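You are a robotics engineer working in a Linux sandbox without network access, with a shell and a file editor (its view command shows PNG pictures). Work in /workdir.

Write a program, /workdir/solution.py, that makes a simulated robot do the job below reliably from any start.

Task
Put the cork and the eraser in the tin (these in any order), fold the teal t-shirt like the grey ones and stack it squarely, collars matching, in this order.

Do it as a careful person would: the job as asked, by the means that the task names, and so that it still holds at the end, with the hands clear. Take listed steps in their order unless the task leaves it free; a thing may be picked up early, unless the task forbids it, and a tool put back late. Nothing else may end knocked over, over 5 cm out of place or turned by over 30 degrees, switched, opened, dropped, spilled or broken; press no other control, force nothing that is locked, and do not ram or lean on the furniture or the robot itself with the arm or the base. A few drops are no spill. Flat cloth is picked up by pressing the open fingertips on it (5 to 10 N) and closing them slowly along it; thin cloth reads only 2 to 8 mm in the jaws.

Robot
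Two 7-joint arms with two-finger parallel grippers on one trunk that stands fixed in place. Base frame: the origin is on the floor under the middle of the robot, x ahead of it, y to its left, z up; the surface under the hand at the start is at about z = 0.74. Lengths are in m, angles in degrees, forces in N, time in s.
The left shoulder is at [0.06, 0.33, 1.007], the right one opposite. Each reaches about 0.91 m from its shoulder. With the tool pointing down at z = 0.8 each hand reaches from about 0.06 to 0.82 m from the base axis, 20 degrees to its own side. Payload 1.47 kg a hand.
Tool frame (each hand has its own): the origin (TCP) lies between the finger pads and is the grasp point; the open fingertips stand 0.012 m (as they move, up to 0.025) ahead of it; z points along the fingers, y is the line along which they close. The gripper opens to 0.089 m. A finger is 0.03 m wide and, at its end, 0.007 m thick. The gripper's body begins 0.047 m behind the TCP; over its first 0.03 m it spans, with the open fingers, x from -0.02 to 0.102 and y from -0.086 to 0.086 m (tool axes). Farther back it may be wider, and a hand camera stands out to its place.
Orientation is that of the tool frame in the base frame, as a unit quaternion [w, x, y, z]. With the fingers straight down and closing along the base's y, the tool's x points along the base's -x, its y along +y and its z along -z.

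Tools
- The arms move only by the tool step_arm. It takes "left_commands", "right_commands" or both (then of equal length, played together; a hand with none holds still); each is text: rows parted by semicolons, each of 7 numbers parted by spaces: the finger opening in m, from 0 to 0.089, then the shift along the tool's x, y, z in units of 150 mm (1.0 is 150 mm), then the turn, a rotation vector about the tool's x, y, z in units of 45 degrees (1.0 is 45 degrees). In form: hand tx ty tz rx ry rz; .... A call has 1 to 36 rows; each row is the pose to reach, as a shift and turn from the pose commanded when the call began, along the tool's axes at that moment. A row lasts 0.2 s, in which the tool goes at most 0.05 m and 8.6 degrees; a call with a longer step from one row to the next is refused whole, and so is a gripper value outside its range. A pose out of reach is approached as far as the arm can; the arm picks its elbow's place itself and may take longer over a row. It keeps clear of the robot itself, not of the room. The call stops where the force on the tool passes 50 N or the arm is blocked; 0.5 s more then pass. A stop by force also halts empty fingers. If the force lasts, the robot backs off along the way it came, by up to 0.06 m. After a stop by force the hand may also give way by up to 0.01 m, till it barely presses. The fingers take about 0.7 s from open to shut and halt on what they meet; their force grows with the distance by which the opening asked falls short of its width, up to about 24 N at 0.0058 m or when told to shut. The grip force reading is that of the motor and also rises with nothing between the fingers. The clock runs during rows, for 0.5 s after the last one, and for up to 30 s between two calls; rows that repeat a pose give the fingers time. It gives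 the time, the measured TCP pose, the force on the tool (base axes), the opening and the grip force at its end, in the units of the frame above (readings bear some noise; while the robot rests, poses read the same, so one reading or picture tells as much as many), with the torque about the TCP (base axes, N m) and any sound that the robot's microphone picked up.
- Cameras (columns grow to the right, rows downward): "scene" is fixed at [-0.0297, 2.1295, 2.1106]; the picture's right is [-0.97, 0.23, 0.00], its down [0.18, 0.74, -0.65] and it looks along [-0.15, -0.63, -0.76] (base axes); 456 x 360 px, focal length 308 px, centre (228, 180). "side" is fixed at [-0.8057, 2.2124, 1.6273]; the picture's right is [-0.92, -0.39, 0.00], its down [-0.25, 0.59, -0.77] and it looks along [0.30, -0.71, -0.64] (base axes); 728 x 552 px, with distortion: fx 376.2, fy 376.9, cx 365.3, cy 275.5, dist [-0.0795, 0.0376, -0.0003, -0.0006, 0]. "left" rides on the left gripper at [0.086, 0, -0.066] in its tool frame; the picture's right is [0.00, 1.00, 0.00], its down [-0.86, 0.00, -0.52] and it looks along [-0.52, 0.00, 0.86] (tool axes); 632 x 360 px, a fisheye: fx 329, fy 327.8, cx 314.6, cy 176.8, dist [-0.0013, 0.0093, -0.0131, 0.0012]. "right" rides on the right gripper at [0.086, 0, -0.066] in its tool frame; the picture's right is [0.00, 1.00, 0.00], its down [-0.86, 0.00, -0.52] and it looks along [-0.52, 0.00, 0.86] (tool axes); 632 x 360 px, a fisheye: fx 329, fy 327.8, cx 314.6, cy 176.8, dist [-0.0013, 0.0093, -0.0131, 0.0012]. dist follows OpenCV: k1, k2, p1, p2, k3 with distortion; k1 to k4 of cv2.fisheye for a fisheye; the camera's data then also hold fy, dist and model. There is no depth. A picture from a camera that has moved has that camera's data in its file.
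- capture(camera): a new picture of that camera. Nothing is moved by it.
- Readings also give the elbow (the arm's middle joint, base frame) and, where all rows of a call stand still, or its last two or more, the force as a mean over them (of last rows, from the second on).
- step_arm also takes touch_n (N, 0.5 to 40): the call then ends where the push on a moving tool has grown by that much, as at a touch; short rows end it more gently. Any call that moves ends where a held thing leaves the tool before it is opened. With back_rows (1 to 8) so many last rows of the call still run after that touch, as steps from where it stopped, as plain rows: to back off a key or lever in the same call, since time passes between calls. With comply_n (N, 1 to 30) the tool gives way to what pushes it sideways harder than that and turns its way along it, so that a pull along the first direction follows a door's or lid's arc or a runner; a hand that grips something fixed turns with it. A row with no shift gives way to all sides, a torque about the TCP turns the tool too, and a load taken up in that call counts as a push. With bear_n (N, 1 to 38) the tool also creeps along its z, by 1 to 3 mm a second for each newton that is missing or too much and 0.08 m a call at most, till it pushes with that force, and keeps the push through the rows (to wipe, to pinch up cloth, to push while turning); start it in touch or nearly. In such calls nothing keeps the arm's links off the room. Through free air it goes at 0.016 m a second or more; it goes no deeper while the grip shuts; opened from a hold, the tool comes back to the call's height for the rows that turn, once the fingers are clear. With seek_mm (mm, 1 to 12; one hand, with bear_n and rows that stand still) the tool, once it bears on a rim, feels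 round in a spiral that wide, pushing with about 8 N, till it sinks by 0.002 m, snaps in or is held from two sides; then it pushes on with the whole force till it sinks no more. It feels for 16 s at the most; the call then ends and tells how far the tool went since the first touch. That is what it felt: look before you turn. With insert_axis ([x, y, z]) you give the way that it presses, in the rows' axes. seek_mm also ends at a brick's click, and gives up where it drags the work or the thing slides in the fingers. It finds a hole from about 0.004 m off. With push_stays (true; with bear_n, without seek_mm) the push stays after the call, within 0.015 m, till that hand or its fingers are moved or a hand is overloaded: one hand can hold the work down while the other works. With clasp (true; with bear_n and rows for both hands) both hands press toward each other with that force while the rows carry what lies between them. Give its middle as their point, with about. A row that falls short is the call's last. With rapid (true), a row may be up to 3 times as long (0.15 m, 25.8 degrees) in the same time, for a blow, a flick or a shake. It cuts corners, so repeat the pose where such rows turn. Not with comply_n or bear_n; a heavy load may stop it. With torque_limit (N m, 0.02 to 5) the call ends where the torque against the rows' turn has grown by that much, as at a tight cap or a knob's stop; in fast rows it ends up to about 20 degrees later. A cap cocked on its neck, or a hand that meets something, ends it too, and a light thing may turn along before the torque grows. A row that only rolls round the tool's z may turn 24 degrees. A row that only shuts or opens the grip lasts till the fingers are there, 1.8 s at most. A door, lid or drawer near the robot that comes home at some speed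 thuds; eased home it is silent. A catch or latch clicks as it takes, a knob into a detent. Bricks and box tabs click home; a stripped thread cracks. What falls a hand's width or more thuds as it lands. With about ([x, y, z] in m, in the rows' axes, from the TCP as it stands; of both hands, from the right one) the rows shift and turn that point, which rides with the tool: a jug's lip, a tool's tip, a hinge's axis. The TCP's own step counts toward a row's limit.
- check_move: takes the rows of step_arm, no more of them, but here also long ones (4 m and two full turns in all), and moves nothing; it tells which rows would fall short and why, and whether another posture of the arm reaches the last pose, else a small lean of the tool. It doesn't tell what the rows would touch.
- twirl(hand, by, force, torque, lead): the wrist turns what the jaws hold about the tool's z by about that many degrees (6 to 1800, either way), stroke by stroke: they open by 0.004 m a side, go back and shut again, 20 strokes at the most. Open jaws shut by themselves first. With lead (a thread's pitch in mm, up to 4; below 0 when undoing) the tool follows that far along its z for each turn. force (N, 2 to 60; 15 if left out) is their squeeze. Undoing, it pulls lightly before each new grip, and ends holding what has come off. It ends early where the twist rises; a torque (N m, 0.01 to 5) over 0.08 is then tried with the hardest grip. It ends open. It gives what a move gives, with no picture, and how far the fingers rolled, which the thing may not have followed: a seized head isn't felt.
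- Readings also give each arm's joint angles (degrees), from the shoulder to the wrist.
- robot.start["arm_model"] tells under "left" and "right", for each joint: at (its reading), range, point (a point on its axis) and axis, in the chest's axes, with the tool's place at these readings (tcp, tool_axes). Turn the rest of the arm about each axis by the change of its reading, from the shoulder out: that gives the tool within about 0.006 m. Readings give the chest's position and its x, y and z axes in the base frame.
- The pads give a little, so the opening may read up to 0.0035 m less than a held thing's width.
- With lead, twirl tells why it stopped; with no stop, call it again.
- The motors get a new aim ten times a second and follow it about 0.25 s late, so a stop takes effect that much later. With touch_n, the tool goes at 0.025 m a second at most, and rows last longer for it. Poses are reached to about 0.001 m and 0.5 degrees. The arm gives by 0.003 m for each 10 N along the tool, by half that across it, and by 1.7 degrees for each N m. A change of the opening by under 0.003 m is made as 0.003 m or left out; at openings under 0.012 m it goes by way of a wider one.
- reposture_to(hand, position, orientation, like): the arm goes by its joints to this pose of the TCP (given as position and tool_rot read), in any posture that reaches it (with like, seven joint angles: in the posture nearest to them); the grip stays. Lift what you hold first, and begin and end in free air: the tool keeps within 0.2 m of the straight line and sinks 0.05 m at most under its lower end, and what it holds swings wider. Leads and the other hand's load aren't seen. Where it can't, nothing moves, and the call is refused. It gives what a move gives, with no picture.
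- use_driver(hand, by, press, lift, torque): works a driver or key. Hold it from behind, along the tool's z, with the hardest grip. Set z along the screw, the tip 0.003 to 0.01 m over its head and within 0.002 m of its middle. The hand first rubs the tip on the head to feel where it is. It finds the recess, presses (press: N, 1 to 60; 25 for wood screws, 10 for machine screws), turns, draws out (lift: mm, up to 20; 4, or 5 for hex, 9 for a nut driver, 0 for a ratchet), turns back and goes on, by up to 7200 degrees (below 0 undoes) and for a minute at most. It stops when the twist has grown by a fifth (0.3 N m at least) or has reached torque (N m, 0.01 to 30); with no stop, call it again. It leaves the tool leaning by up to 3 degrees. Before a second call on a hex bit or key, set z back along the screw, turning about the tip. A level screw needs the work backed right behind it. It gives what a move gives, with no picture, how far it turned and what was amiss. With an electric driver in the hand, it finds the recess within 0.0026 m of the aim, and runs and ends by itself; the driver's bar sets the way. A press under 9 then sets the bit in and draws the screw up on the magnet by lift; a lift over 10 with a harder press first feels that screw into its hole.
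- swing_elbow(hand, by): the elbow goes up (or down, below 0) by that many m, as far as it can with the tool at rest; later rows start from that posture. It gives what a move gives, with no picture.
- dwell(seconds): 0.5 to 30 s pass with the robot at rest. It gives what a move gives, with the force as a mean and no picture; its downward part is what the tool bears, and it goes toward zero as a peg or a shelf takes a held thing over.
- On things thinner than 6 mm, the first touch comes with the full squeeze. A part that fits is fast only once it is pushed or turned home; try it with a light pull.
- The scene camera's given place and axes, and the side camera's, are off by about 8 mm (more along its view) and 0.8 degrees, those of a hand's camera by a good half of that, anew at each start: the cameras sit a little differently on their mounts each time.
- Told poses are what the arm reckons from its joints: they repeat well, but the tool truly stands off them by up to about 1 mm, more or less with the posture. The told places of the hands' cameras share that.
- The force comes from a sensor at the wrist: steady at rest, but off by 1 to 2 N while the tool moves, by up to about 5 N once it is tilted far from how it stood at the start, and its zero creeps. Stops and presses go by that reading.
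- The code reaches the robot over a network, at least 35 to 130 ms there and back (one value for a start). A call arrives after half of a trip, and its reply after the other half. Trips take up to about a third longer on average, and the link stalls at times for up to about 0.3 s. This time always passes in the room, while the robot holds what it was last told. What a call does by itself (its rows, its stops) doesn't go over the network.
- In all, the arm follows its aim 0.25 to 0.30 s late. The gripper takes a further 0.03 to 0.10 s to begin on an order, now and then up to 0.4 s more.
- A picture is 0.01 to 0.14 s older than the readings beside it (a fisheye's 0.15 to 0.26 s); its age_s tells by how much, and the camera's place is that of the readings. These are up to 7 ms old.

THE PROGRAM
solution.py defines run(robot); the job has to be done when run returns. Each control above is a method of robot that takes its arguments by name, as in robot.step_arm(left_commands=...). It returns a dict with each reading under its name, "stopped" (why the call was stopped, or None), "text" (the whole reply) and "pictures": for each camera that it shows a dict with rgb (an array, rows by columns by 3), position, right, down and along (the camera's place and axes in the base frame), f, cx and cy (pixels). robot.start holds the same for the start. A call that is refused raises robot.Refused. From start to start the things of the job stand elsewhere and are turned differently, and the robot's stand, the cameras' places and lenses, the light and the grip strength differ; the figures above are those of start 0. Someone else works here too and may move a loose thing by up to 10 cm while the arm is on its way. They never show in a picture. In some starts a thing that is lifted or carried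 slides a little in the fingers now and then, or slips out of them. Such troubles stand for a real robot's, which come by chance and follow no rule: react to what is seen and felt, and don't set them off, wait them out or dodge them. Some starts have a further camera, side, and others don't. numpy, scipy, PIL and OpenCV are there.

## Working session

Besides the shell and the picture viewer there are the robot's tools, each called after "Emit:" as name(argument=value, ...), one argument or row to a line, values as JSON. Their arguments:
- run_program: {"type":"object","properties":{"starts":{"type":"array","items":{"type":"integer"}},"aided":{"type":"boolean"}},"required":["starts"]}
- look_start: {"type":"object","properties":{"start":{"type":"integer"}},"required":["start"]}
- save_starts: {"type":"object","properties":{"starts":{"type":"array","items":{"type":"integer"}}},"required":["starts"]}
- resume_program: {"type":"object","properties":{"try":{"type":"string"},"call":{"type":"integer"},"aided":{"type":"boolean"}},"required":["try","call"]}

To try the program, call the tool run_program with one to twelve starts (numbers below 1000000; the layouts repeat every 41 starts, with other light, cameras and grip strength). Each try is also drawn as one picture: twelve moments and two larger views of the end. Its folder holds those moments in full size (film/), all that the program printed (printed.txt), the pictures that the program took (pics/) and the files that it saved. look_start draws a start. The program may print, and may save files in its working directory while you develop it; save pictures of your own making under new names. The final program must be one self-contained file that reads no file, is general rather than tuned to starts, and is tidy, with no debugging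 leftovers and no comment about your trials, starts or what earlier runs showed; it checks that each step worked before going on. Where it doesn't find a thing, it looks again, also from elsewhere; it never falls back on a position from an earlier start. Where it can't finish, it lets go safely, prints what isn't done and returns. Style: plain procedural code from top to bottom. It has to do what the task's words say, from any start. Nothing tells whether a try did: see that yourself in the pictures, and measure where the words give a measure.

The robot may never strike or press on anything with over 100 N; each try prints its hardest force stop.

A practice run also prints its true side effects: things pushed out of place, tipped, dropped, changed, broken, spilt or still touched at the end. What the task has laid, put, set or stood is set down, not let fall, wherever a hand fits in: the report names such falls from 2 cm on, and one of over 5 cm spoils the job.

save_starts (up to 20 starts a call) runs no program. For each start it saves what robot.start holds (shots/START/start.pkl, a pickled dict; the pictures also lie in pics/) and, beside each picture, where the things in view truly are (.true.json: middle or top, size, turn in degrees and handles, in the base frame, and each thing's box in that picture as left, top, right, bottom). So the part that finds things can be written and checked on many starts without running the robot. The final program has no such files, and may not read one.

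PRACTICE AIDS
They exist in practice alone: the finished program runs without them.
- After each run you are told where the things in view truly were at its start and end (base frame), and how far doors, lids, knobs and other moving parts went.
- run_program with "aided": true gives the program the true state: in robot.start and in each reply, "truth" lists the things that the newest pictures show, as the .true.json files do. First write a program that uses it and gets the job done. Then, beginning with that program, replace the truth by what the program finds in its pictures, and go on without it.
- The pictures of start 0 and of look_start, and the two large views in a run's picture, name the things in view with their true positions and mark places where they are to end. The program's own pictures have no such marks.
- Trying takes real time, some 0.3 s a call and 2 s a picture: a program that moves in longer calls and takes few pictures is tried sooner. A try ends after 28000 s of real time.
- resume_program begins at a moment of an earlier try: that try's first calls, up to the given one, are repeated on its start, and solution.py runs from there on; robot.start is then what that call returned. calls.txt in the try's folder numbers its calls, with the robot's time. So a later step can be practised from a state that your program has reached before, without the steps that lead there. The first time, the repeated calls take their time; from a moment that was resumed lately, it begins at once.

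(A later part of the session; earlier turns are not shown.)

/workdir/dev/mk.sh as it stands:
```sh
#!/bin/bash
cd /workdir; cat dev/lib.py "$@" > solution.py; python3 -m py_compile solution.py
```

```bash
cd /workdir; ls; ls src dev; wc -l src/*.py; cat src/mk.sh src/final.sh; cat src/dev_head.py; cat src/a_motion.py
```

```text
__pycache__
dev
log.txt
pics
runs
shots
solution.py
src
start0
dev:
cam.py
cf.sh
crop.py
e1.py
e2.py
e3.py
f2.py
f3.py
fold1.py
jl.py
kin.py
lib.py
load.py
log.txt
m.jpg
m_a.png
m_b.png
m_c.png
mk.sh
mont.py
mp.py
r10.py
r11.py
r12.py
r13.py
r2.py
r3.py
r4.py
r5.py
r6.py
r7.py
r8.py
r9.py
rep.py
s0.txt
s1.txt
sim.py
sl.py
summ.py
t2.py
t7.py
t_b.py
t_c.py
t_c2.py
t_cal.py
t_col.py
t_fing.py
t_g.py
t_g2.py
t_h.py
t_kin.py
t_l.py
t_lay.py
t_o.py
t_p.py
t_p2.py
t_r.py
t_s.py
t_v.py
tv.py
v1.py
v2.py
v3.py
z.jpg
zm.py

src:
a_motion.py
b_vision.py
c_tin.py
d_fold.py
d_stack.py
dev_head.py
e_run.py
final.sh
mk.sh
x1.py
x10.py
x2.py
x3.py
x4.py
x5.py
x6.py
x7.py
x8.py
x9.py
xc.py
xr.py
  338 src/a_motion.py
  319 src/b_vision.py
  202 src/c_tin.py
  162 src/d_fold.py
  207 src/d_stack.py
   37 src/dev_head.py
   42 src/e_run.py
    5 src/x1.py
   13 src/x10.py
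   38 src/x2.py
   10 src/x3.py
   14 src/x4.py
    4 src/x5.py
   20 src/x6.py
    5 src/x7.py
   14 src/x8.py
    5 src/x9.py
   25 src/xc.py
    1 src/xr.py
 1461 total
#!/bin/bash
cd /workdir/src; cat dev_head.py a_motion.py b_vision.py c_tin.py $(ls d_*.py 2>/dev/null) e_run.py "$@" | grep -v '#FINAL' > ../solution.py; python3 -m py_compile ../solution.py
#!/bin/bash
cd /workdir/src; cat a_motion.py b_vision.py c_tin.py d_fold.py d_stack.py e_run.py | grep -v '#DEV' | sed 's/  #FINAL//' > ../solution.py; python3 -m py_compile ../solution.py; wc -l ../solution.py
import pickle as _pk, numpy as _np
_np.set_printoptions(precision=4, suppress=True, linewidth=220, legacy="1.25")
_LOG = open("log.txt", "w", buffering=1); _D = {"t": 0.0, "n": 0}
def log(*a): print("%6.1f" % _D["t"], *a, file=_LOG)
def dev_note(reply):
    _D["t"] = reply["time_s"]; _D["last"] = reply
    for line in reply["text"].split("\n"):
        if any(k in line for k in ("leant", "sound", "heard", "out of reach", "keeps clear", "short by")): log("!!", line[:160])
def dev_save(picture, fix):
    _D["n"] += 1
    _pk.dump(dict(pic=picture, fix=fix), open("v%02d.pkl" % _D["n"], "wb")); log("picture v%02d" % _D["n"])
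    for t in _D.get("truth") or []:
        if "teal" in t["name"]: log("   truth", {k: t.get(k) for k in ("centre", "top_z", "corners")})
        if "folded" in t["name"] and t["centre"][2] > 0.76: log("   truth grey", t["centre"], t["yaw"])
def status(tag):
    r = _D["last"]
    log(tag, *["| %s tip=%s F=%s w=%.4f" % (h[0], _np.round(tips_of(h) - [0, 0, TABLE], 4), _np.round(r[h + "_force"], 1), arm[h]["width"]) for h in HANDS])
def checkpoint(name):
    _pk.dump((arm, {k: v for k, v in room.items() if k != "tin view"}), open("state_%s.pkl" % name, "wb")); log("== checkpoint", name)
def restore(robot, run, name):
    a, r = _pk.load(open("/workdir/runs/%s/state_%s.pkl" % (run, name), "rb")); arm.update(a); room.update(r); note(robot.start)
def describe(tag, c):
    log(tag, c["origin"], "yaw %.1f len %.4f half %.4f" % (c["yaw"], c["length"], c["half"]))
    us = _np.arange(0.02, c["length"] - 0.02, 0.04)
    log("   left ", _np.round([side_of(c, 1, u, 0.01) * 1000 for u in us]), "right", _np.round([side_of(c, -1, u, 0.01) * 1000 for u in us]))
    log("   end  ", _np.round([end_of(c, v, 0.005) * 1000 for v in _np.arange(-0.08, 0.081, 0.02)]))
def dev_before(rows):
    _D["rows"] = (rows, {h: arm[h]["joints"].copy() for h in rows})
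def dev_after():
    rows, before = _D["rows"]
    with open("joints.pkl", "ab") as f: _pk.dump((_D["t"], rows, before, {h: arm[h]["joints"].copy() for h in rows}), f)
    for h in rows:
        q = before[h][None]; k = int(_np.argmin([_np.linalg.norm(r[0] - arm[h]["place"]) + 1e-6 * (len(rows[h]) - i) for i, r in enumerate(rows[h])]))
        for r in rows[h][:k + 1]: q = solve(h, q, r, 3)[0]
        real = arm[h]["joints"][None]
        d = _np.linalg.norm(forward(h, q)[2][0, 3] - forward(h, real)[2][0, 3])
        if d > 0.03 or wall_gap(h, real)[0] < 0.025: log("   elbow", h, "off %.3f wall %.3f" % (d, wall_gap(h, real)[0]), _np.round(before[h]), _np.round(q[0]), _np.round(real[0]))
"""Put the cork and the eraser in the tin, then fold the teal t-shirt and stack it on the grey ones.

The shirt lies face down. Its sleeves and sides are folded in, its upper half is laid over the
lower one, and the bundle is turned on the mat and drawn onto the pile by both hands.
Lengths are in m, angles in degrees, places in the base frame.
"""

import cv2
import numpy as np
from scipy.ndimage import map_coordinates
from scipy.optimize import least_squares, minimize
from scipy.spatial.transform import Rotation

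HANDS = ("left", "right")
OPEN = 0.089
TABLE = 0.7405
STROKE = 0.035
UP = np.array([0.0, 0.0, 1.0])
SIDEWAYS = np.array([0.0, 1.0, 0.0])
CAMERA = np.array([0.086, 0.0, -0.066])
REST = {"left": np.array([0.25, 0.62, 1.08]), "right": np.array([0.4, -0.24, 1.05])}

# How an edge is laid over: first drawn out by tug, lifted to ceiling at most, lowered at the slope fall, the fingers ending rolled by roll.
SIDE_FOLD = {"tug": 0.0, "ceiling": 0.2, "fall": 0.8, "roll": 20}
END_FOLD = {"tug": 0.06, "ceiling": 0.12, "fall": 2.0, "roll": 2}

arm = {}
room = {}


class Stuck(Exception):
    """The job cannot go on."""


# ---------------------------------------------------------------- geometry

def rot(axis, angle):
    return Rotation.from_euler(axis, angle, degrees=True).as_matrix()


def flat(angle):
    """Turn in the table's plane: its columns point along the angle and to the left of it."""
    return rot("z", angle)[:2, :2]


def heading(way):
    return np.degrees(np.arctan2(way[1], way[0]))


def wrap(angle, period=360):
    return (angle + period / 2) % period - period / 2


def above(xy, height):
    return np.array([xy[0], xy[1], TABLE + height])


def level(way):
    return np.append(way, 0)


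def down(yaw, pitch=0.0):
    """Fingers down and closing across yaw; the camera is on the side opposite to yaw, and pitch swings the fingers there."""
    return rot("z", yaw) @ np.diag([-1.0, 1.0, -1.0]) @ rot("y", pitch)


def finger_length(opening):
    return np.interp(opening, [0, 0.02, 0.04, 0.06, OPEN], [0.0245, 0.025, 0.0238, 0.021, 0.012])


def pose(tips, axes, opening):
    """The tool's place, axes and opening that put the middle of the fingertips at tips."""
    return tips - axes[:, 2] * finger_length(opening), axes, opening


def tips_of(hand):
    return arm[hand]["place"] + arm[hand]["axes"][:, 2] * finger_length(arm[hand]["width"])


def here(hand, shift=(0, 0, 0), opening=None):
    """The hand's present pose, shifted or with another opening."""
    now = arm[hand]
    return now["place"] + shift, now["axes"], now["asked"] if opening is None else opening


def spaced(ways, step=0.04, turn=7.0):
    """Rows through each hand's poses, the hands keeping pace with each other."""
    rows = {hand: [poses[0]] for hand, poses in ways.items()}
    for i in range(1, len(next(iter(ways.values())))):
        legs = {hand: (w[i][0] - w[i - 1][0], Rotation.from_matrix(w[i - 1][1].T @ w[i][1]).as_rotvec()) for hand, w in ways.items()}
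        n = int(max(max(np.linalg.norm(d) / step, np.degrees(np.linalg.norm(r)) / turn) for d, r in legs.values())) + 1
        for hand, (d, r) in legs.items():
            place, axes, opening = ways[hand][i - 1]
            change = ways[hand][i][2] - opening
            rows[hand] += [(place + f * d, axes @ Rotation.from_rotvec(f * r).as_matrix(), opening + f * change) for f in np.arange(1, n + 1) / n]
    return rows


# ---------------------------------------------------------------- the arms' postures

def shoulder(hand):
    return room["chest"] + arm[hand]["model"]["point"][0]


def forward(hand, joints):
    """For each posture: the tool's place and axes, and a point and the axis of each joint."""
    model = arm[hand]["model"]
    turn, shift = np.tile(np.eye(3), (len(joints), 1, 1)), np.tile(room["chest"], (len(joints), 1))
    points, axes = [], []
    for i in range(7):
        axis, point = np.array(model["axis"][i]), np.array(model["point"][i])
        points.append(turn @ point + shift)
        axes.append(turn @ axis)
        turn = turn @ Rotation.from_rotvec(np.radians(joints[:, i, None] - model["at"][i]) * axis).as_matrix()
        shift = points[-1] - turn @ point
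    return turn @ model["tcp"] + shift, turn @ np.transpose(model["tool_axes"]), np.stack(points, 1), np.stack(axes, 1)


def solve(hand, joints, goal, steps):
    """The nearest postures that reach the goal, and by how much each misses it."""
    for i in range(steps + 1):
        place, tool, points, axes = forward(hand, joints)
        error = np.hstack([goal[0] - place, Rotation.from_matrix(goal[1] @ tool.transpose(0, 2, 1)).as_rotvec()])
        if i < steps:
            jacobian = np.concatenate([np.cross(axes, place[:, None] - points), axes], 2)
            change = np.degrees(jacobian @ np.linalg.solve(jacobian.transpose(0, 2, 1) @ jacobian + 2e-4 * np.eye(6), error[..., None]))[..., 0]
            joints = joints + change / np.maximum(1, np.abs(change).max(1, keepdims=True) / 25)
    return joints, np.linalg.norm(error[:, :3], axis=1) + 0.1 * np.linalg.norm(error[:, 3:], axis=1)


def balls(hand, joints):
    """Centres and radii of balls that fill the arm."""
    place, tool, p, a = forward(hand, joints)
    sign = 1 if hand == "left" else -1
    bulge = p[:, 3] + 0.1 * sign * a[:, 3]
    waist = p[:, 4] - 0.18 * a[:, 4] * np.sign((a[:, 4] * (p[:, 4] - p[:, 3])).sum(1, keepdims=True))
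    pedestal = [(p[:, 0] - drop * UP, 0.045) for drop in (0.05, 0.1)]
    parts = [*pedestal, (p[:, 0], 0.06), ((p[:, 0] + p[:, 2]) / 2, 0.055), (p[:, 2], 0.05), (p[:, 3], 0.05), (bulge, 0.052),
             (0.6 * bulge + 0.4 * waist + 0.025 * sign * a[:, 3], 0.052), (waist, 0.05), ((waist + p[:, 4]) / 2, 0.05),
             (p[:, 4], 0.05), (p[:, 4] + 0.05 * sign * a[:, 5], 0.045), (p[:, 4] - 0.03 * sign * a[:, 5], 0.045),
             (p[:, 6] - 0.1 * tool[:, :, 2], 0.05), (p[:, 6], 0.045), (place + tool @ [0, 0.04, -0.08], 0.035),
             (place + tool @ [0, -0.04, -0.08], 0.035), (place + tool @ CAMERA, 0.02)]
    return np.stack([centre for centre, _ in parts], 1), np.array([radius for _, radius in parts])


def wall_gap(hand, joints):
    """How far the arm keeps from the wall; the hand, whose place is known better than the elbow's, is given a credit."""
    centres, radii = balls(hand, joints)
    return (centres[..., 1] - radii + 0.025 * (np.arange(len(radii)) >= len(radii) - 5)).min(1) - room["wall"]


def swing_fault(hand, joints):
    """How badly the swing from the present posture to this one nears the wall or dips toward the things on the table."""
    swing = np.linspace(arm[hand]["joints"], joints, 12)
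    centres, radii = balls(hand, swing)
    place, tool = forward(hand, swing)[:2]
    low = np.minimum((centres[..., 2] - radii).min(1), place[:, 2] + 0.02 * tool[:, 2, 2]) - TABLE
    wall = wall_gap(hand, swing)
    room["swing"] = "low %.3f %.3f %.3f wall %.3f" % (low[0], low.min(), low[-1], wall.min())  #DEV
    return 40 * (max(min(0.02, wall[0]) - wall.min(), 0) + max(min(0.12, low[0], low[-1]) - 0.02 - low.min(), 0))


def arm_gap(first, second):
    """The least distance between two arms' balls over a motion."""
    apart = np.linalg.norm(first[0][:, :, None] - second[0][:, None], axis=3)
    return (apart - first[1][:, None] - second[1]).min()


def trace(hand, joints, rows):
    """The joint paths by which the arm follows the rows from these postures, and by how much each misses them."""
    paths, worst = [], 0
    for row in rows:
        joints, miss = solve(hand, joints, row, 3)
        paths.append(joints)
        worst = np.maximum(worst, miss)
    return np.stack(paths, 1), worst


def postures(hand, rows):
    """The best postures to begin the rows in, as (fault, merit, joint path); a fault of 0 is none.

    A posture counts as bad as its close neighbours, since a small difference may grow along the rows.
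    """
    bearing = heading(rows[0][0] - shoulder(hand)) * (1 if hand == "right" else -1)
    seeds = np.array([[bearing + swing, 25, -swing, 100, 0, 70, wrist] for swing in range(-45, 111, 15) for wrist in (-110, 10, 130)])
    joints, miss = solve(hand, np.vstack([arm[hand]["joints"], seeds]), rows[0], 30)
    joints = wrap(joints[miss < 0.001] - [0, 0, 0, 90, 0, 0, 0]) + [0, 0, 0, 90, 0, 0, 0]
    joints = joints[[i for i in range(len(joints)) if (np.abs(joints[:i] - joints[i]).max(1, initial=0) > 4).all()]]
    if not len(joints):
        return []
    paths, misses = trace(hand, np.vstack([joints + [-swing, 0, swing, 0, 0, 0, 0] for swing in (0, -4, 4)]), rows)
    limits, now = np.array(arm[hand]["model"]["range"]), arm[hand]["joints"]
    leeway = np.minimum(paths - limits[:, 0], limits[:, 1] - paths).min((1, 2))
    wall = wall_gap(hand, paths.reshape(-1, 7)).reshape(3, len(joints), -1).min((0, 2))
    faults = 40 * np.maximum(0.035 - wall, 0) + (np.maximum(8 - leeway, 0) / 8 + 400 * np.maximum(misses - 0.001, 0))[:len(joints)]
    rated = []
    for fault, path in zip(faults, paths):
        merit = forward(hand, path)[2][:, 3, 2].min() - 0.1 * abs(path[0, 4]) / 90 - 0.03 * np.abs(path[0] - now).max() / 90
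        rated.append((fault, merit - 0.03 * swing_fault(hand, path[0]), path))
    return sorted(rated, key=lambda option: option[0] - option[1])[:8]


def plan(ways):
    """The fault of the best postures for the hands' ways, and these postures."""
    rows = spaced(ways, 0.035, 8)
    options = {hand: postures(hand, rows[hand]) if hand in ways else [(0, 0, arm[hand]["joints"][None])] for hand in HANDS}
    bodies = {hand: [balls(hand, path) for _, _, path in options[hand]] for hand in HANDS}
    best = (np.inf, np.inf, None)
    for left, left_body in zip(options["left"], bodies["left"]):
        for right, right_body in zip(options["right"], bodies["right"]):
            fault = left[0] + right[0] + 30 * max(0.035 - arm_gap(left_body, right_body), 0)
            if fault - left[1] - right[1] < best[0]:
                best = (fault - left[1] - right[1], fault, {"left": left[2][0], "right": right[2][0]})
                room["why"] = "gap %.3f wall %.3f faults %.2f %.2f" % (arm_gap(left_body, right_body), wall_gap("right", right[2]).min(), left[0], right[0])  #DEV
    return best[1:]


# ---------------------------------------------------------------- moving

def note(reply):
    for hand in HANDS:
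        if hand + "_position" in reply:
            w, x, y, z = reply[hand + "_tool_rot"]
            arm[hand].update(place=np.array(reply[hand + "_position"], float), axes=Rotation.from_quat([x, y, z, w]).as_matrix(),
                             joints=np.array(reply[hand + "_joint angles"], float), width=reply[hand + "_gripper_width"],
                             force=np.array(reply[hand + "_force"], float))
    dev_note(reply)  #DEV
    return reply


def row_text(hand, rows):
    place, axes = arm[hand]["place"], arm[hand]["axes"]
    numbers = [(np.clip(g, 0, OPEN), *(axes.T @ (p - place) / 0.15), *(Rotation.from_matrix(axes.T @ a).as_rotvec(degrees=True) / 45)) for p, a, g in rows]
    return "; ".join(" ".join(f"{n:.5f}" for n in row) for row in numbers)


def play(robot, rows, **options):
    """Run the rows. False if the robot stopped or fell short, or if they would take the right arm to the wall."""
    if "right" in rows:
        gaps = wall_gap("right", trace("right", arm["right"]["joints"][None], [here("right"), *rows["right"]])[0][0])
        if gaps.min() < min(gaps[0] - 0.005, 0.003):
            log("!! rows would meet the wall %.3f" % gaps.min())  #DEV
            return False
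    count = len(next(iter(rows.values())))
    for part in np.array_split(np.arange(count), (count + 35) // 36):
        texts = {hand + "_commands": row_text(hand, [rows[hand][i] for i in part]) for hand in rows}
        dev_before({hand: [rows[hand][i] for i in part] for hand in rows})  #DEV
        reply = note(robot.step_arm(**texts, **options))
        dev_after()  #DEV
        for hand in rows:
            arm[hand]["asked"] = rows[hand][part[-1]][2]
        short = max(np.linalg.norm(arm[hand]["place"] - rows[hand][part[-1]][0]) for hand in rows)
        if reply["stopped"] or (short > 0.009 and "bear_n" not in options):
            log("play ended: short %.4f" % short, (reply["stopped"] or "")[:150])  #DEV
            return False
    return True


def move(robot, ways, step=0.04, turn=7.0, wait=0, **options):
    """Move the hands on straight lines through their poses, and stay for wait rows."""
    rows = spaced({hand: [here(hand), *poses] for hand, poses in ways.items()}, step, turn)
    return play(robot, {hand: r[1:] + r[-1:] * wait for hand, r in rows.items()}, **options)


def rise(robot, hands, height=0.12):
    low = [hand for hand in hands if tips_of(hand)[2] < TABLE + height - 0.02]
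    if low:
        move(robot, {hand: [here(hand, (TABLE + height - tips_of(hand)[2]) * UP)] for hand in low})


def reposture(robot, hand, goal, joints, splits=2):
    """Swing the arm to the goal in this posture; by way of a raised pose where the direct swing is awkward or refused."""
    log("swing", hand, "%.2f" % swing_fault(hand, joints), room["swing"], splits)  #DEV
    if swing_fault(hand, joints) < (0.05 if splits else 1):
        x, y, z, w = Rotation.from_matrix(goal[1]).as_quat()
        try:
            note(robot.reposture_to(hand=hand, position=goal[0].tolist(), orientation=[float(w), float(x), float(y), float(z)], like=joints.tolist()))
            log("   posture", hand, np.round(joints), np.round(arm[hand]["joints"])) if np.abs(joints - arm[hand]["joints"]).max() > 8 else None  #DEV
            return np.linalg.norm(arm[hand]["place"] - goal[0]) < 0.01
        except robot.Refused:
            log("refused", hand, np.round(arm[hand]["joints"]), np.round(joints))  #DEV
            pass
    if not splits:
        return False
    halfway = (arm[hand]["joints"][None] + joints) / 2
    place, axes = (part[0] for part in forward(hand, halfway)[:2])
    place = np.maximum((place + (arm[hand]["place"] + goal[0]) / 2) / 2, [0.3, room["wall"] + 0.2, TABLE + 0.25])
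    halfway = solve(hand, halfway, (place, axes), 30)[0]
    via = tuple(part[0] for part in forward(hand, halfway)[:2])
    return reposture(robot, hand, via, halfway[0], splits - 1) and reposture(robot, hand, goal, joints, splits - 1)


def rest(robot, hand):
    """Take a hand out of the way."""
    if np.linalg.norm(arm[hand]["place"] - REST[hand]) > 0.02:
        rise(robot, [hand])
        goal = (REST[hand], down(180 if hand == "left" else -150), arm[hand]["asked"])
        joints = plan({hand: [goal]})[1]
        if joints is not None:
            reposture(robot, hand, goal, joints[hand])


def swing_gap(first, joints):
    """How far the arms keep apart when first swings to its joints, and then the other one."""
    second = HANDS[first == "left"]
    swing = {hand: balls(hand, np.linspace(arm[hand]["joints"], joints[hand], 10)) for hand in HANDS}
    return min(arm_gap(swing[first], (swing[second][0][:1], swing[second][1])), arm_gap(swing[second], (swing[first][0][-1:], swing[first][1])))


def get_ready(robot, ways):
    """Bring the hands to the first pose of their ways, in postures that suit the whole ways; by way of their rest if need be."""
    rise(robot, ways)
    for attempt in range(2):
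        joints = plan(ways)[1]
        log("plan", list(ways), "%.2f" % plan(ways)[0], room.get("why"))  #DEV
        if joints is None:
            break
        order = sorted(ways, key=lambda hand: swing_gap(hand, joints), reverse=True)
        if attempt or swing_gap(order[0], joints) > 0.01:
            if all(reposture(robot, hand, ways[hand][0], joints[hand]) for hand in order):
                return
            rise(robot, ways)
        for hand in HANDS:
            rest(robot, hand)
    raise Stuck("the arms do not reach the place")


def leaning(hand, tips, axes, about):
    """The axes, tipped about the given level axis just so far that the arm reaches the tips."""
    about = about * np.sign(about @ np.cross(tips - shoulder(hand), UP))
    for angle in range(46):
        tipped = Rotation.from_rotvec(about * angle, degrees=True).as_matrix() @ axes
        back = shoulder(hand) - tips + 0.272 * tipped[:, 2]
        along = back @ tipped[:, 2]
        if np.hypot(np.linalg.norm(back - along * tipped[:, 2]) - 0.076, along) < 0.625:
            break
    return tipped, angle
```

```bash
cd /workdir; cat src/b_vision.py
```

```text
# ---------------------------------------------------------------- cameras

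def mounted(picture, fix):
    """The picture with its camera corrected by fix, a shift and a turn in the camera's axes."""
    axes = np.stack([picture["right"], picture["down"], picture["along"]], 1)
    return dict(picture, eye=picture["position"] + axes @ fix[:3], axes=axes @ Rotation.from_rotvec(fix[3:]).as_matrix())


def bend(view, angle):
    return np.polyval([*view["dist"][::-1], 1], angle * angle)


def project(view, points):
    x, y, z = np.moveaxis((points - view["eye"]) @ view["axes"], -1, 0)
    radius = np.hypot(x, y) + 1e-12
    angle = np.minimum(np.arctan2(radius, z), 1.3)
    scale = angle * bend(view, angle) / radius
    return np.stack([view["cx"] + view["f"] * scale * x, view["cy"] + view["fy"] * scale * y], -1)


def on_level(view, pixels, height):
    """Where the pixels' rays meet the level at this height over the table."""
    a, b = (pixels[..., 0] - view["cx"]) / view["f"], (pixels[..., 1] - view["cy"]) / view["fy"]
    angle = radius = np.hypot(a, b) + 1e-12
    for _ in range(5):
        angle = radius / bend(view, angle)
    ray = np.stack([a * np.sin(angle) / radius, b * np.sin(angle) / radius, np.cos(angle)], -1) @ view["axes"].T
    return view["eye"] + ray * ((TABLE + height - view["eye"][2]) / np.minimum(ray[..., 2], -0.05))[..., None]


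def sample(image, pixels):
    return map_coordinates(image, [pixels[..., 1], pixels[..., 0]], order=1)


def developed(picture):
    """The picture with its tone, the log of its colours; what the dark fingers hide is NaN."""
    colours = cv2.GaussianBlur(picture["rgb"].astype(np.float32), (0, 0), 0.7)
    light = colours.max(2)
    dark = cv2.morphologyEx((light < 0.42 * np.median(light)).astype(np.uint8), cv2.MORPH_OPEN, np.ones((11, 11), np.uint8))
    tone = np.log(colours + 8)
    tone[cv2.dilate(dark, np.ones((9, 9), np.uint8)) > 0] = np.nan
    clear = cv2.erode(1 - dark, np.ones((15, 15), np.uint8), borderValue=0).astype(float)
    return dict(picture, colours=colours, tone=tone, clear=clear)


def snap(robot, hand):
    picture = robot.capture(camera=hand)["pictures"][hand]  #FINAL
    reply = robot.capture(camera=hand); picture = reply["pictures"][hand]; _D["truth"] = reply.get("truth")  #DEV
    dev_save(picture, arm[hand]["fix"])  #DEV
    return mounted(developed(picture), arm[hand]["fix"])


def look(robot, xy, yaw=-180, height=0.4, slant=0):
    """A view of the place from above by the right hand's camera."""
    for slant in range(slant, 50, 8):
        axes = down(yaw, 31 + slant)
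        eye = above(xy + flat(yaw)[:, 0] * height * np.tan(np.radians(slant)), height)
        ways = {"right": [(eye - axes @ CAMERA, axes, OPEN)]}
        if postures("right", ways["right"]):
            break
    rest(robot, "left")
    get_ready(robot, ways)
    if arm["right"]["asked"] < OPEN:
        move(robot, {"right": [here("right", opening=OPEN)]})
    return snap(robot, "right")


def plan_view(view, height, middle, yaw, reach, cell):
    """The view's grey tone laid on a level, rows running along yaw, and the place of each cell."""
    steps = np.arange(-round(reach / cell), round(reach / cell) + 1) * cell
    xy = middle + np.stack(np.meshgrid(steps, steps, indexing="ij"), -1) @ flat(yaw).T
    pixels = project(view, np.dstack([xy, np.full(xy.shape[:2], TABLE + height)])).astype(np.float32)
    return cv2.remap(view["tone"].mean(2), pixels[..., 0], pixels[..., 1], cv2.INTER_LINEAR, borderValue=np.nan), xy


def finger_ends(pictures):
    """The pixels of the open fingers' ends, which are dark in all pictures."""
    light = np.max([picture["rgb"].max(2) for picture in pictures], 0).astype(np.float32)
    ends = []
    for left in (110, 400):
        window = cv2.resize(light[200:300, left:left + 120], None, fx=4, fy=4)
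        _, labels, stats, _ = cv2.connectedComponentsWithStats((window < 0.45 * np.median(window[:60])).astype(np.uint8))
        if len(stats) < 2:
            return None
        finger = labels == 1 + stats[1:, cv2.CC_STAT_AREA].argmax()
        top = np.argmax(finger[:-24].sum(1) > 48)
        across = np.flatnonzero(finger[top + 24])
        if not 75 < len(across) < 125:
            return None
        ends.append([left + across.mean() / 4 - 0.375, 199.5 + top / 4])
    return np.array(ends)


def teal_edge(view):
    """The clearly seen pixels of the teal shirt's edge, and each pixel's distance inside that edge."""
    teal = cv2.resize(view["colours"][..., 1] - view["colours"][..., 0], None, fx=3, fy=3) > 1
    contours = cv2.findContours(teal.astype(np.uint8), cv2.RETR_EXTERNAL, cv2.CHAIN_APPROX_NONE)[0]
    inside = np.zeros(teal.shape, np.uint8)
    edge = np.zeros((0, 2))
    if contours:
        contour = max(contours, key=cv2.contourArea)
        cv2.drawContours(inside, [contour], 0, 1, -1)
        edge = (contour[::4, 0] - 1) / 3
    depth = np.minimum(cv2.distanceTransform(inside, cv2.DIST_L2, 0), 900) - np.minimum(cv2.distanceTransform(1 - inside, cv2.DIST_L2, 0), 900)
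    depth = cv2.resize(depth - 0.5 * np.sign(depth), view["clear"].shape[::-1], interpolation=cv2.INTER_AREA) / 3
    return edge[sample(view["clear"], edge) > 0.99], depth


def calibrate(pictures, place, axes):
    """The camera's error on its mount: the fingers have to show where they are, and the shirt alike in all pictures.

    place and axes are the tool's for the first picture.
    """
    edges = [teal_edge(picture) for picture in pictures]
    ends = finger_ends(pictures)
    fingers = place + np.array([[0.0132, -0.0495, 0.012], [0.0132, 0.0495, 0.012]]) @ axes.T
    pairs = [(i, j) for i in range(len(pictures)) for j in range(len(pictures)) if i != j]
    spread = np.repeat([0.004, 0.007] + [0.0005, 0.0015] * len(pictures), 3)

    def landings(x):
        views = [mounted(picture, x[:6] + own) for picture, own in zip(pictures, x[6:].reshape(-1, 6))]
        return [project(views[j], on_level(views[i], edges[i][0], 0.0025)) for i, j in pairs]

    def misfit(x, used):
        parts = [0.4 * np.arcsinh(sample(edges[j][1], pixels[keep])) for (_, j), pixels, keep in zip(pairs, landings(x), used)]
        if ends is not None:
            parts.append((project(mounted(pictures[0], x[:6]), fingers) - ends).ravel() / 0.7)
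        return np.concatenate(parts + [x / spread])

    x = np.zeros(len(spread))
    for reach in (25, 3):
        used = [(sample(pictures[j]["clear"], pixels) > 0.99) & (np.abs(sample(edges[j][1], pixels)) < reach) for (_, j), pixels in zip(pairs, landings(x))]
        x = least_squares(misfit, x, x_scale=spread, args=(used,)).x
    log("calibrated", x[:3] * 1000, np.degrees(x[3:6]), ends is not None)  #DEV
    return x[:6]


# ---------------------------------------------------------------- finding things

def hues(view):
    """How red and how yellow each pixel is."""
    return view["tone"][..., :2] - view["tone"][..., 1:]


def mat_hue(views):
    """The hue of the mat, from a band round the shirt."""
    bands = [hues(view)[np.abs(teal_edge(view)[1] + 14) < 8] for view in views]
    return np.nanmedian(np.concatenate(bands), axis=0)


def spot(views, name, near=None):
    """The middle and the long way of the cork or the eraser: close to near, or else on the mat. None if it is not seen."""
    best = None
    for view in views:
        red, yellow = np.moveaxis(np.nan_to_num(hues(view) - room["mat"], nan=-1), -1, 0)
        if name == "cork":
            tint, height = np.where(red > -0.03, yellow / 0.37, 0), 0.018
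        else:
            tint, height = np.where((red > 0.06) & (yellow < 0), (red - yellow) / 0.45, 0), 0.009
        mask = cv2.morphologyEx((tint > 0.55).astype(np.uint8), cv2.MORPH_OPEN, np.ones((5, 5), np.uint8))
        like_mat = ((np.abs(red) < 0.07) & (np.abs(yellow) < 0.12)).astype(float)
        for contour in cv2.findContours(mask, cv2.RETR_EXTERNAL, cv2.CHAIN_APPROX_NONE)[0]:
            pixels = contour[:, 0].astype(float)
            rim = on_level(view, pixels, height)[:, :2].astype(np.float32)
            middle, size, angle = cv2.minAreaRect(rim)
            strong = np.median(sample(tint, (pixels + pixels.mean(0)) / 2)) > 0.7
            if not (strong and 0.015 < min(size) < 0.042 and max(size) < 0.075 and cv2.contourArea(rim) > 3.5e-4):
                continue
            ring = project(view, above(middle, 0) + [rot("z", a)[:, 0] * 0.04 for a in range(0, 360, 15)])
            rank = sample(like_mat, ring).mean() - 6 * max(abs(middle[1] - room["middle"][1]) - 0.37, 0)
            if near is not None:
                rank += max(1.5 - np.linalg.norm(middle - near) / 0.11, 0)
            if rank > (best["rank"] if best else 0.35):
                best = {"middle": np.array(middle), "yaw": angle + 90 * (size[1] > size[0]), "rank": rank}
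    return best


def find_tin(view, near, reach):
    """The middle and the long way of the tin, by the four straight edges of its rim. None if it is not seen."""
    cell, (a, b), best = 0.003, (27, 16), None
    for yaw in range(0, 180, 4):
        grey, xy = plan_view(view, 0.02, near, yaw, reach + 0.09, cell)
        along, across = (slope / np.hypot(slope, 0.08) for slope in np.nan_to_num(np.gradient(grey)))
        ends = cv2.dilate(np.abs(cv2.blur(along, (int(1.6 * b), 1))), np.ones((3, 1), np.uint8))
        sides = cv2.dilate(np.abs(cv2.blur(across, (1, int(1.6 * a)))), np.ones((1, 3), np.uint8))
        score = (ends[:-2 * a, b:-b] * ends[2 * a:, b:-b] * sides[a:-a, :-2 * b] * sides[a:-a, 2 * b:]) ** 0.25
        i, j = np.unravel_index(score.argmax(), score.shape)
        if score[i, j] > (best["score"] if best else 0.6):
            best = {"middle": xy[i + a, j + b], "yaw": yaw, "score": score[i, j]}
    return best


def folded_outline(length, width):
    """Points round a folded t-shirt and round its collar, and at each the way to the darker side."""
    half = [(-0.5, 0), (-0.5, -0.38), (-0.43, -0.48), (0.39, -0.5), (0.44, -0.33), (0.28, -0.27), (0.2, -0.17), (0.16, -0.06)]
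    corners = np.array(half + [(u, -v) for u, v in half[::-1]]) * [length, width]
    points, ways = [], []
    for i, (a, b) in enumerate(zip(corners[:-1], corners[1:])):
        side = np.linalg.norm(b - a)
        count = int(side / (0.0015 if 4 <= i <= 10 else 0.003))
        points += list(np.linspace(a, b, count, endpoint=False))
        ways += [np.array([b[1] - a[1], a[0] - b[0]]) / side] * count
    return np.array(points), np.array(ways)


def find_pile(views, near, reach, size):
    """The top shirt of the pile: its middle, the way to its collar, its size and its height. None if it is not seen.

    size is a first guess; the height takes two views.
    """
    points, ways = folded_outline(*size)
    cell = 0.003
    border = int(size[0] / 2 / cell) + 3
    kernel = np.zeros((2 * border + 1, 2 * border + 1, 2), np.float32)
    np.add.at(kernel, tuple((np.round(points / cell).astype(int) + border).T), -ways)
    guesses = []
    for yaw in range(-180, 180, 5):
        score = 0
        for view in views:
            grey, xy = plan_view(view, 0.035, near, yaw, reach + 0.12, cell)
            slopes = np.nan_to_num(np.gradient(grey))
            slopes /= np.sqrt((slopes ** 2).sum(0) + 0.012 ** 2)
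            score = score + cv2.filter2D(slopes[0], -1, kernel[..., 0]) + cv2.filter2D(slopes[1], -1, kernel[..., 1])
        guesses.append((score.max(), *xy[np.unravel_index(score.argmax(), score.shape)], yaw))
    greys = [view["tone"].mean(2) for view in views]
    unit = np.array([0.004, 0.004, 2, 0.005, 0.03, 0.03])

    def misfit(x, start):
        px, py, yaw, height, *scale = start + x * unit
        match = 0
        for view, grey in zip(views, greys):
            rims = (np.c_[(points * scale + off * ways) @ flat(yaw).T + [px, py], np.full(len(points), TABLE + height)] for off in (-0.0025, 0.0025))
            light, dark = (sample(grey, project(view, rim)) for rim in rims)
            match += np.tanh(np.nan_to_num(light - dark) / 0.1).mean()
        return 0.002 * (x[3:] ** 2).sum() - match / len(views)

    best = None
    for _, *guess in sorted(guesses)[-5:]:
        start = np.array([*guess, 0.035, 1, 1])
        fit = minimize(misfit, np.zeros(6), (start,), "Nelder-Mead", options={"initial_simplex": np.vstack([np.zeros(6), np.eye(6)]), "xatol": 0.03})
        if -fit.fun > (best["score"] if best else 0.45):
            px, py, yaw, height, *scale = start + fit.x * unit
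            best = {"middle": np.array([px, py]), "yaw": wrap(yaw), "height": height, "size": np.multiply(scale, size), "score": -fit.fun}
    return best


def find_wall(views, pile):
    """The y of the wall: just behind the table's long edge beyond the pile, else just behind the pile."""
    corner = pile["middle"][1] - np.abs(flat(pile["yaw"])[1]) @ pile["size"] / 2
    edge = 0
    for view in views:
        grey, xy = plan_view(view, 0, np.array([pile["middle"][0] + 0.1, corner]), 0, 0.22, 0.002)
        edge = edge + np.median(np.abs(np.nan_to_num(np.gradient(grey, axis=1))), axis=0) / len(views)
    edge[(xy[0, :, 1] > corner - 0.01) | (xy[0, :, 1] < corner - 0.13)] = 0
    return xy[0, edge.argmax(), 1] - 0.012 if edge.max() > 0.008 else corner - 0.02


def cloth_outline(views, height):
    return np.concatenate([on_level(view, teal_edge(view)[0], height)[:, :2] for view in views])


def cloth_in(views, height, yaw=0.0, straight=0.5, guides=(-1, 1)):
    """The shirt as it lies, in a frame from the middle of its rear end along roughly yaw. None if it is not seen.

    straight is the part of its length, from the rear, whose sides are straight; guides are the sides that set the yaw.
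    """
    rim = cloth_outline(views, height)
    if len(rim) < 200:
        return None
    for _ in range(3):
        u, v = (rim @ flat(yaw)).T
        rear, front = np.percentile(u, [2, 99.5])
        body = (u > rear + 0.03) & (u < rear + straight * (front - rear))
        middle = np.percentile(v[body], [5, 95]).mean() if body.any() else 0
        sides = {sign: body & (sign * (v - middle) > 0.04) for sign in (-1, 1)}
        if min(side.sum() for side in sides.values()) < 15:
            return None
        right, left = (np.median(v[side]) for side in sides.values())
        origin = flat(yaw) @ [np.median(u[u < rear + 0.01]), (left + right) / 2]
        yaw += np.mean([heading([1, np.polyfit(u[sides[sign]], v[sides[sign]], 1)[0]]) for sign in guides])
    own = (rim - origin) @ flat(yaw)
    return {"origin": origin, "yaw": yaw, "length": np.percentile(own[:, 0], 99.5), "half": (left - right) / 2, "rim": own, "height": height}


def at(cloth, u, v):
    return cloth["origin"] + flat(cloth["yaw"]) @ [u, v]


def middle_of(cloth):
    return at(cloth, cloth["length"] / 2, 0)


def side_of(cloth, sign, u, reach=0.015):
    """How far out the cloth's edge lies on that side, around u."""
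    rim = cloth["rim"]
    near = sign * rim[np.abs(rim[:, 0] - u) < reach, 1]
    return np.percentile(near[near > 0], 90) if (near > 0).any() else cloth["half"]


def end_of(cloth, v, reach=0.015):
    """How far the cloth's front end lies along it, around v."""
    rim = cloth["rim"]
    near = rim[(np.abs(rim[:, 1] - v) < reach) & (rim[:, 0] > 0.6 * cloth["length"]), 0]
    return np.percentile(near, 90) if len(near) else cloth["length"]


def tip_of(cloth, sign):
    """The outermost point on that side."""
    return cloth["rim"][np.argsort(-sign * cloth["rim"][:, 1])[:3]].mean(0)


def still_there(view, cloth):
    """Whether the view shows the cloth's edge where it was measured."""
    seen = (cloth_outline([view], cloth["height"]) - cloth["origin"]) @ flat(cloth["yaw"])
    seen = seen[np.linalg.norm(at(cloth, 0, 0) + seen @ flat(cloth["yaw"]).T - view["eye"][:2], axis=1) < 0.2]
    gaps = np.linalg.norm(seen[:, None] - cloth["rim"], axis=2).min(1)
    log("still there?", len(seen), np.percentile(gaps, [50, 75, 90]) if len(seen) else None)  #DEV
    return len(seen) > 20 and np.median(gaps) < 0.008
```

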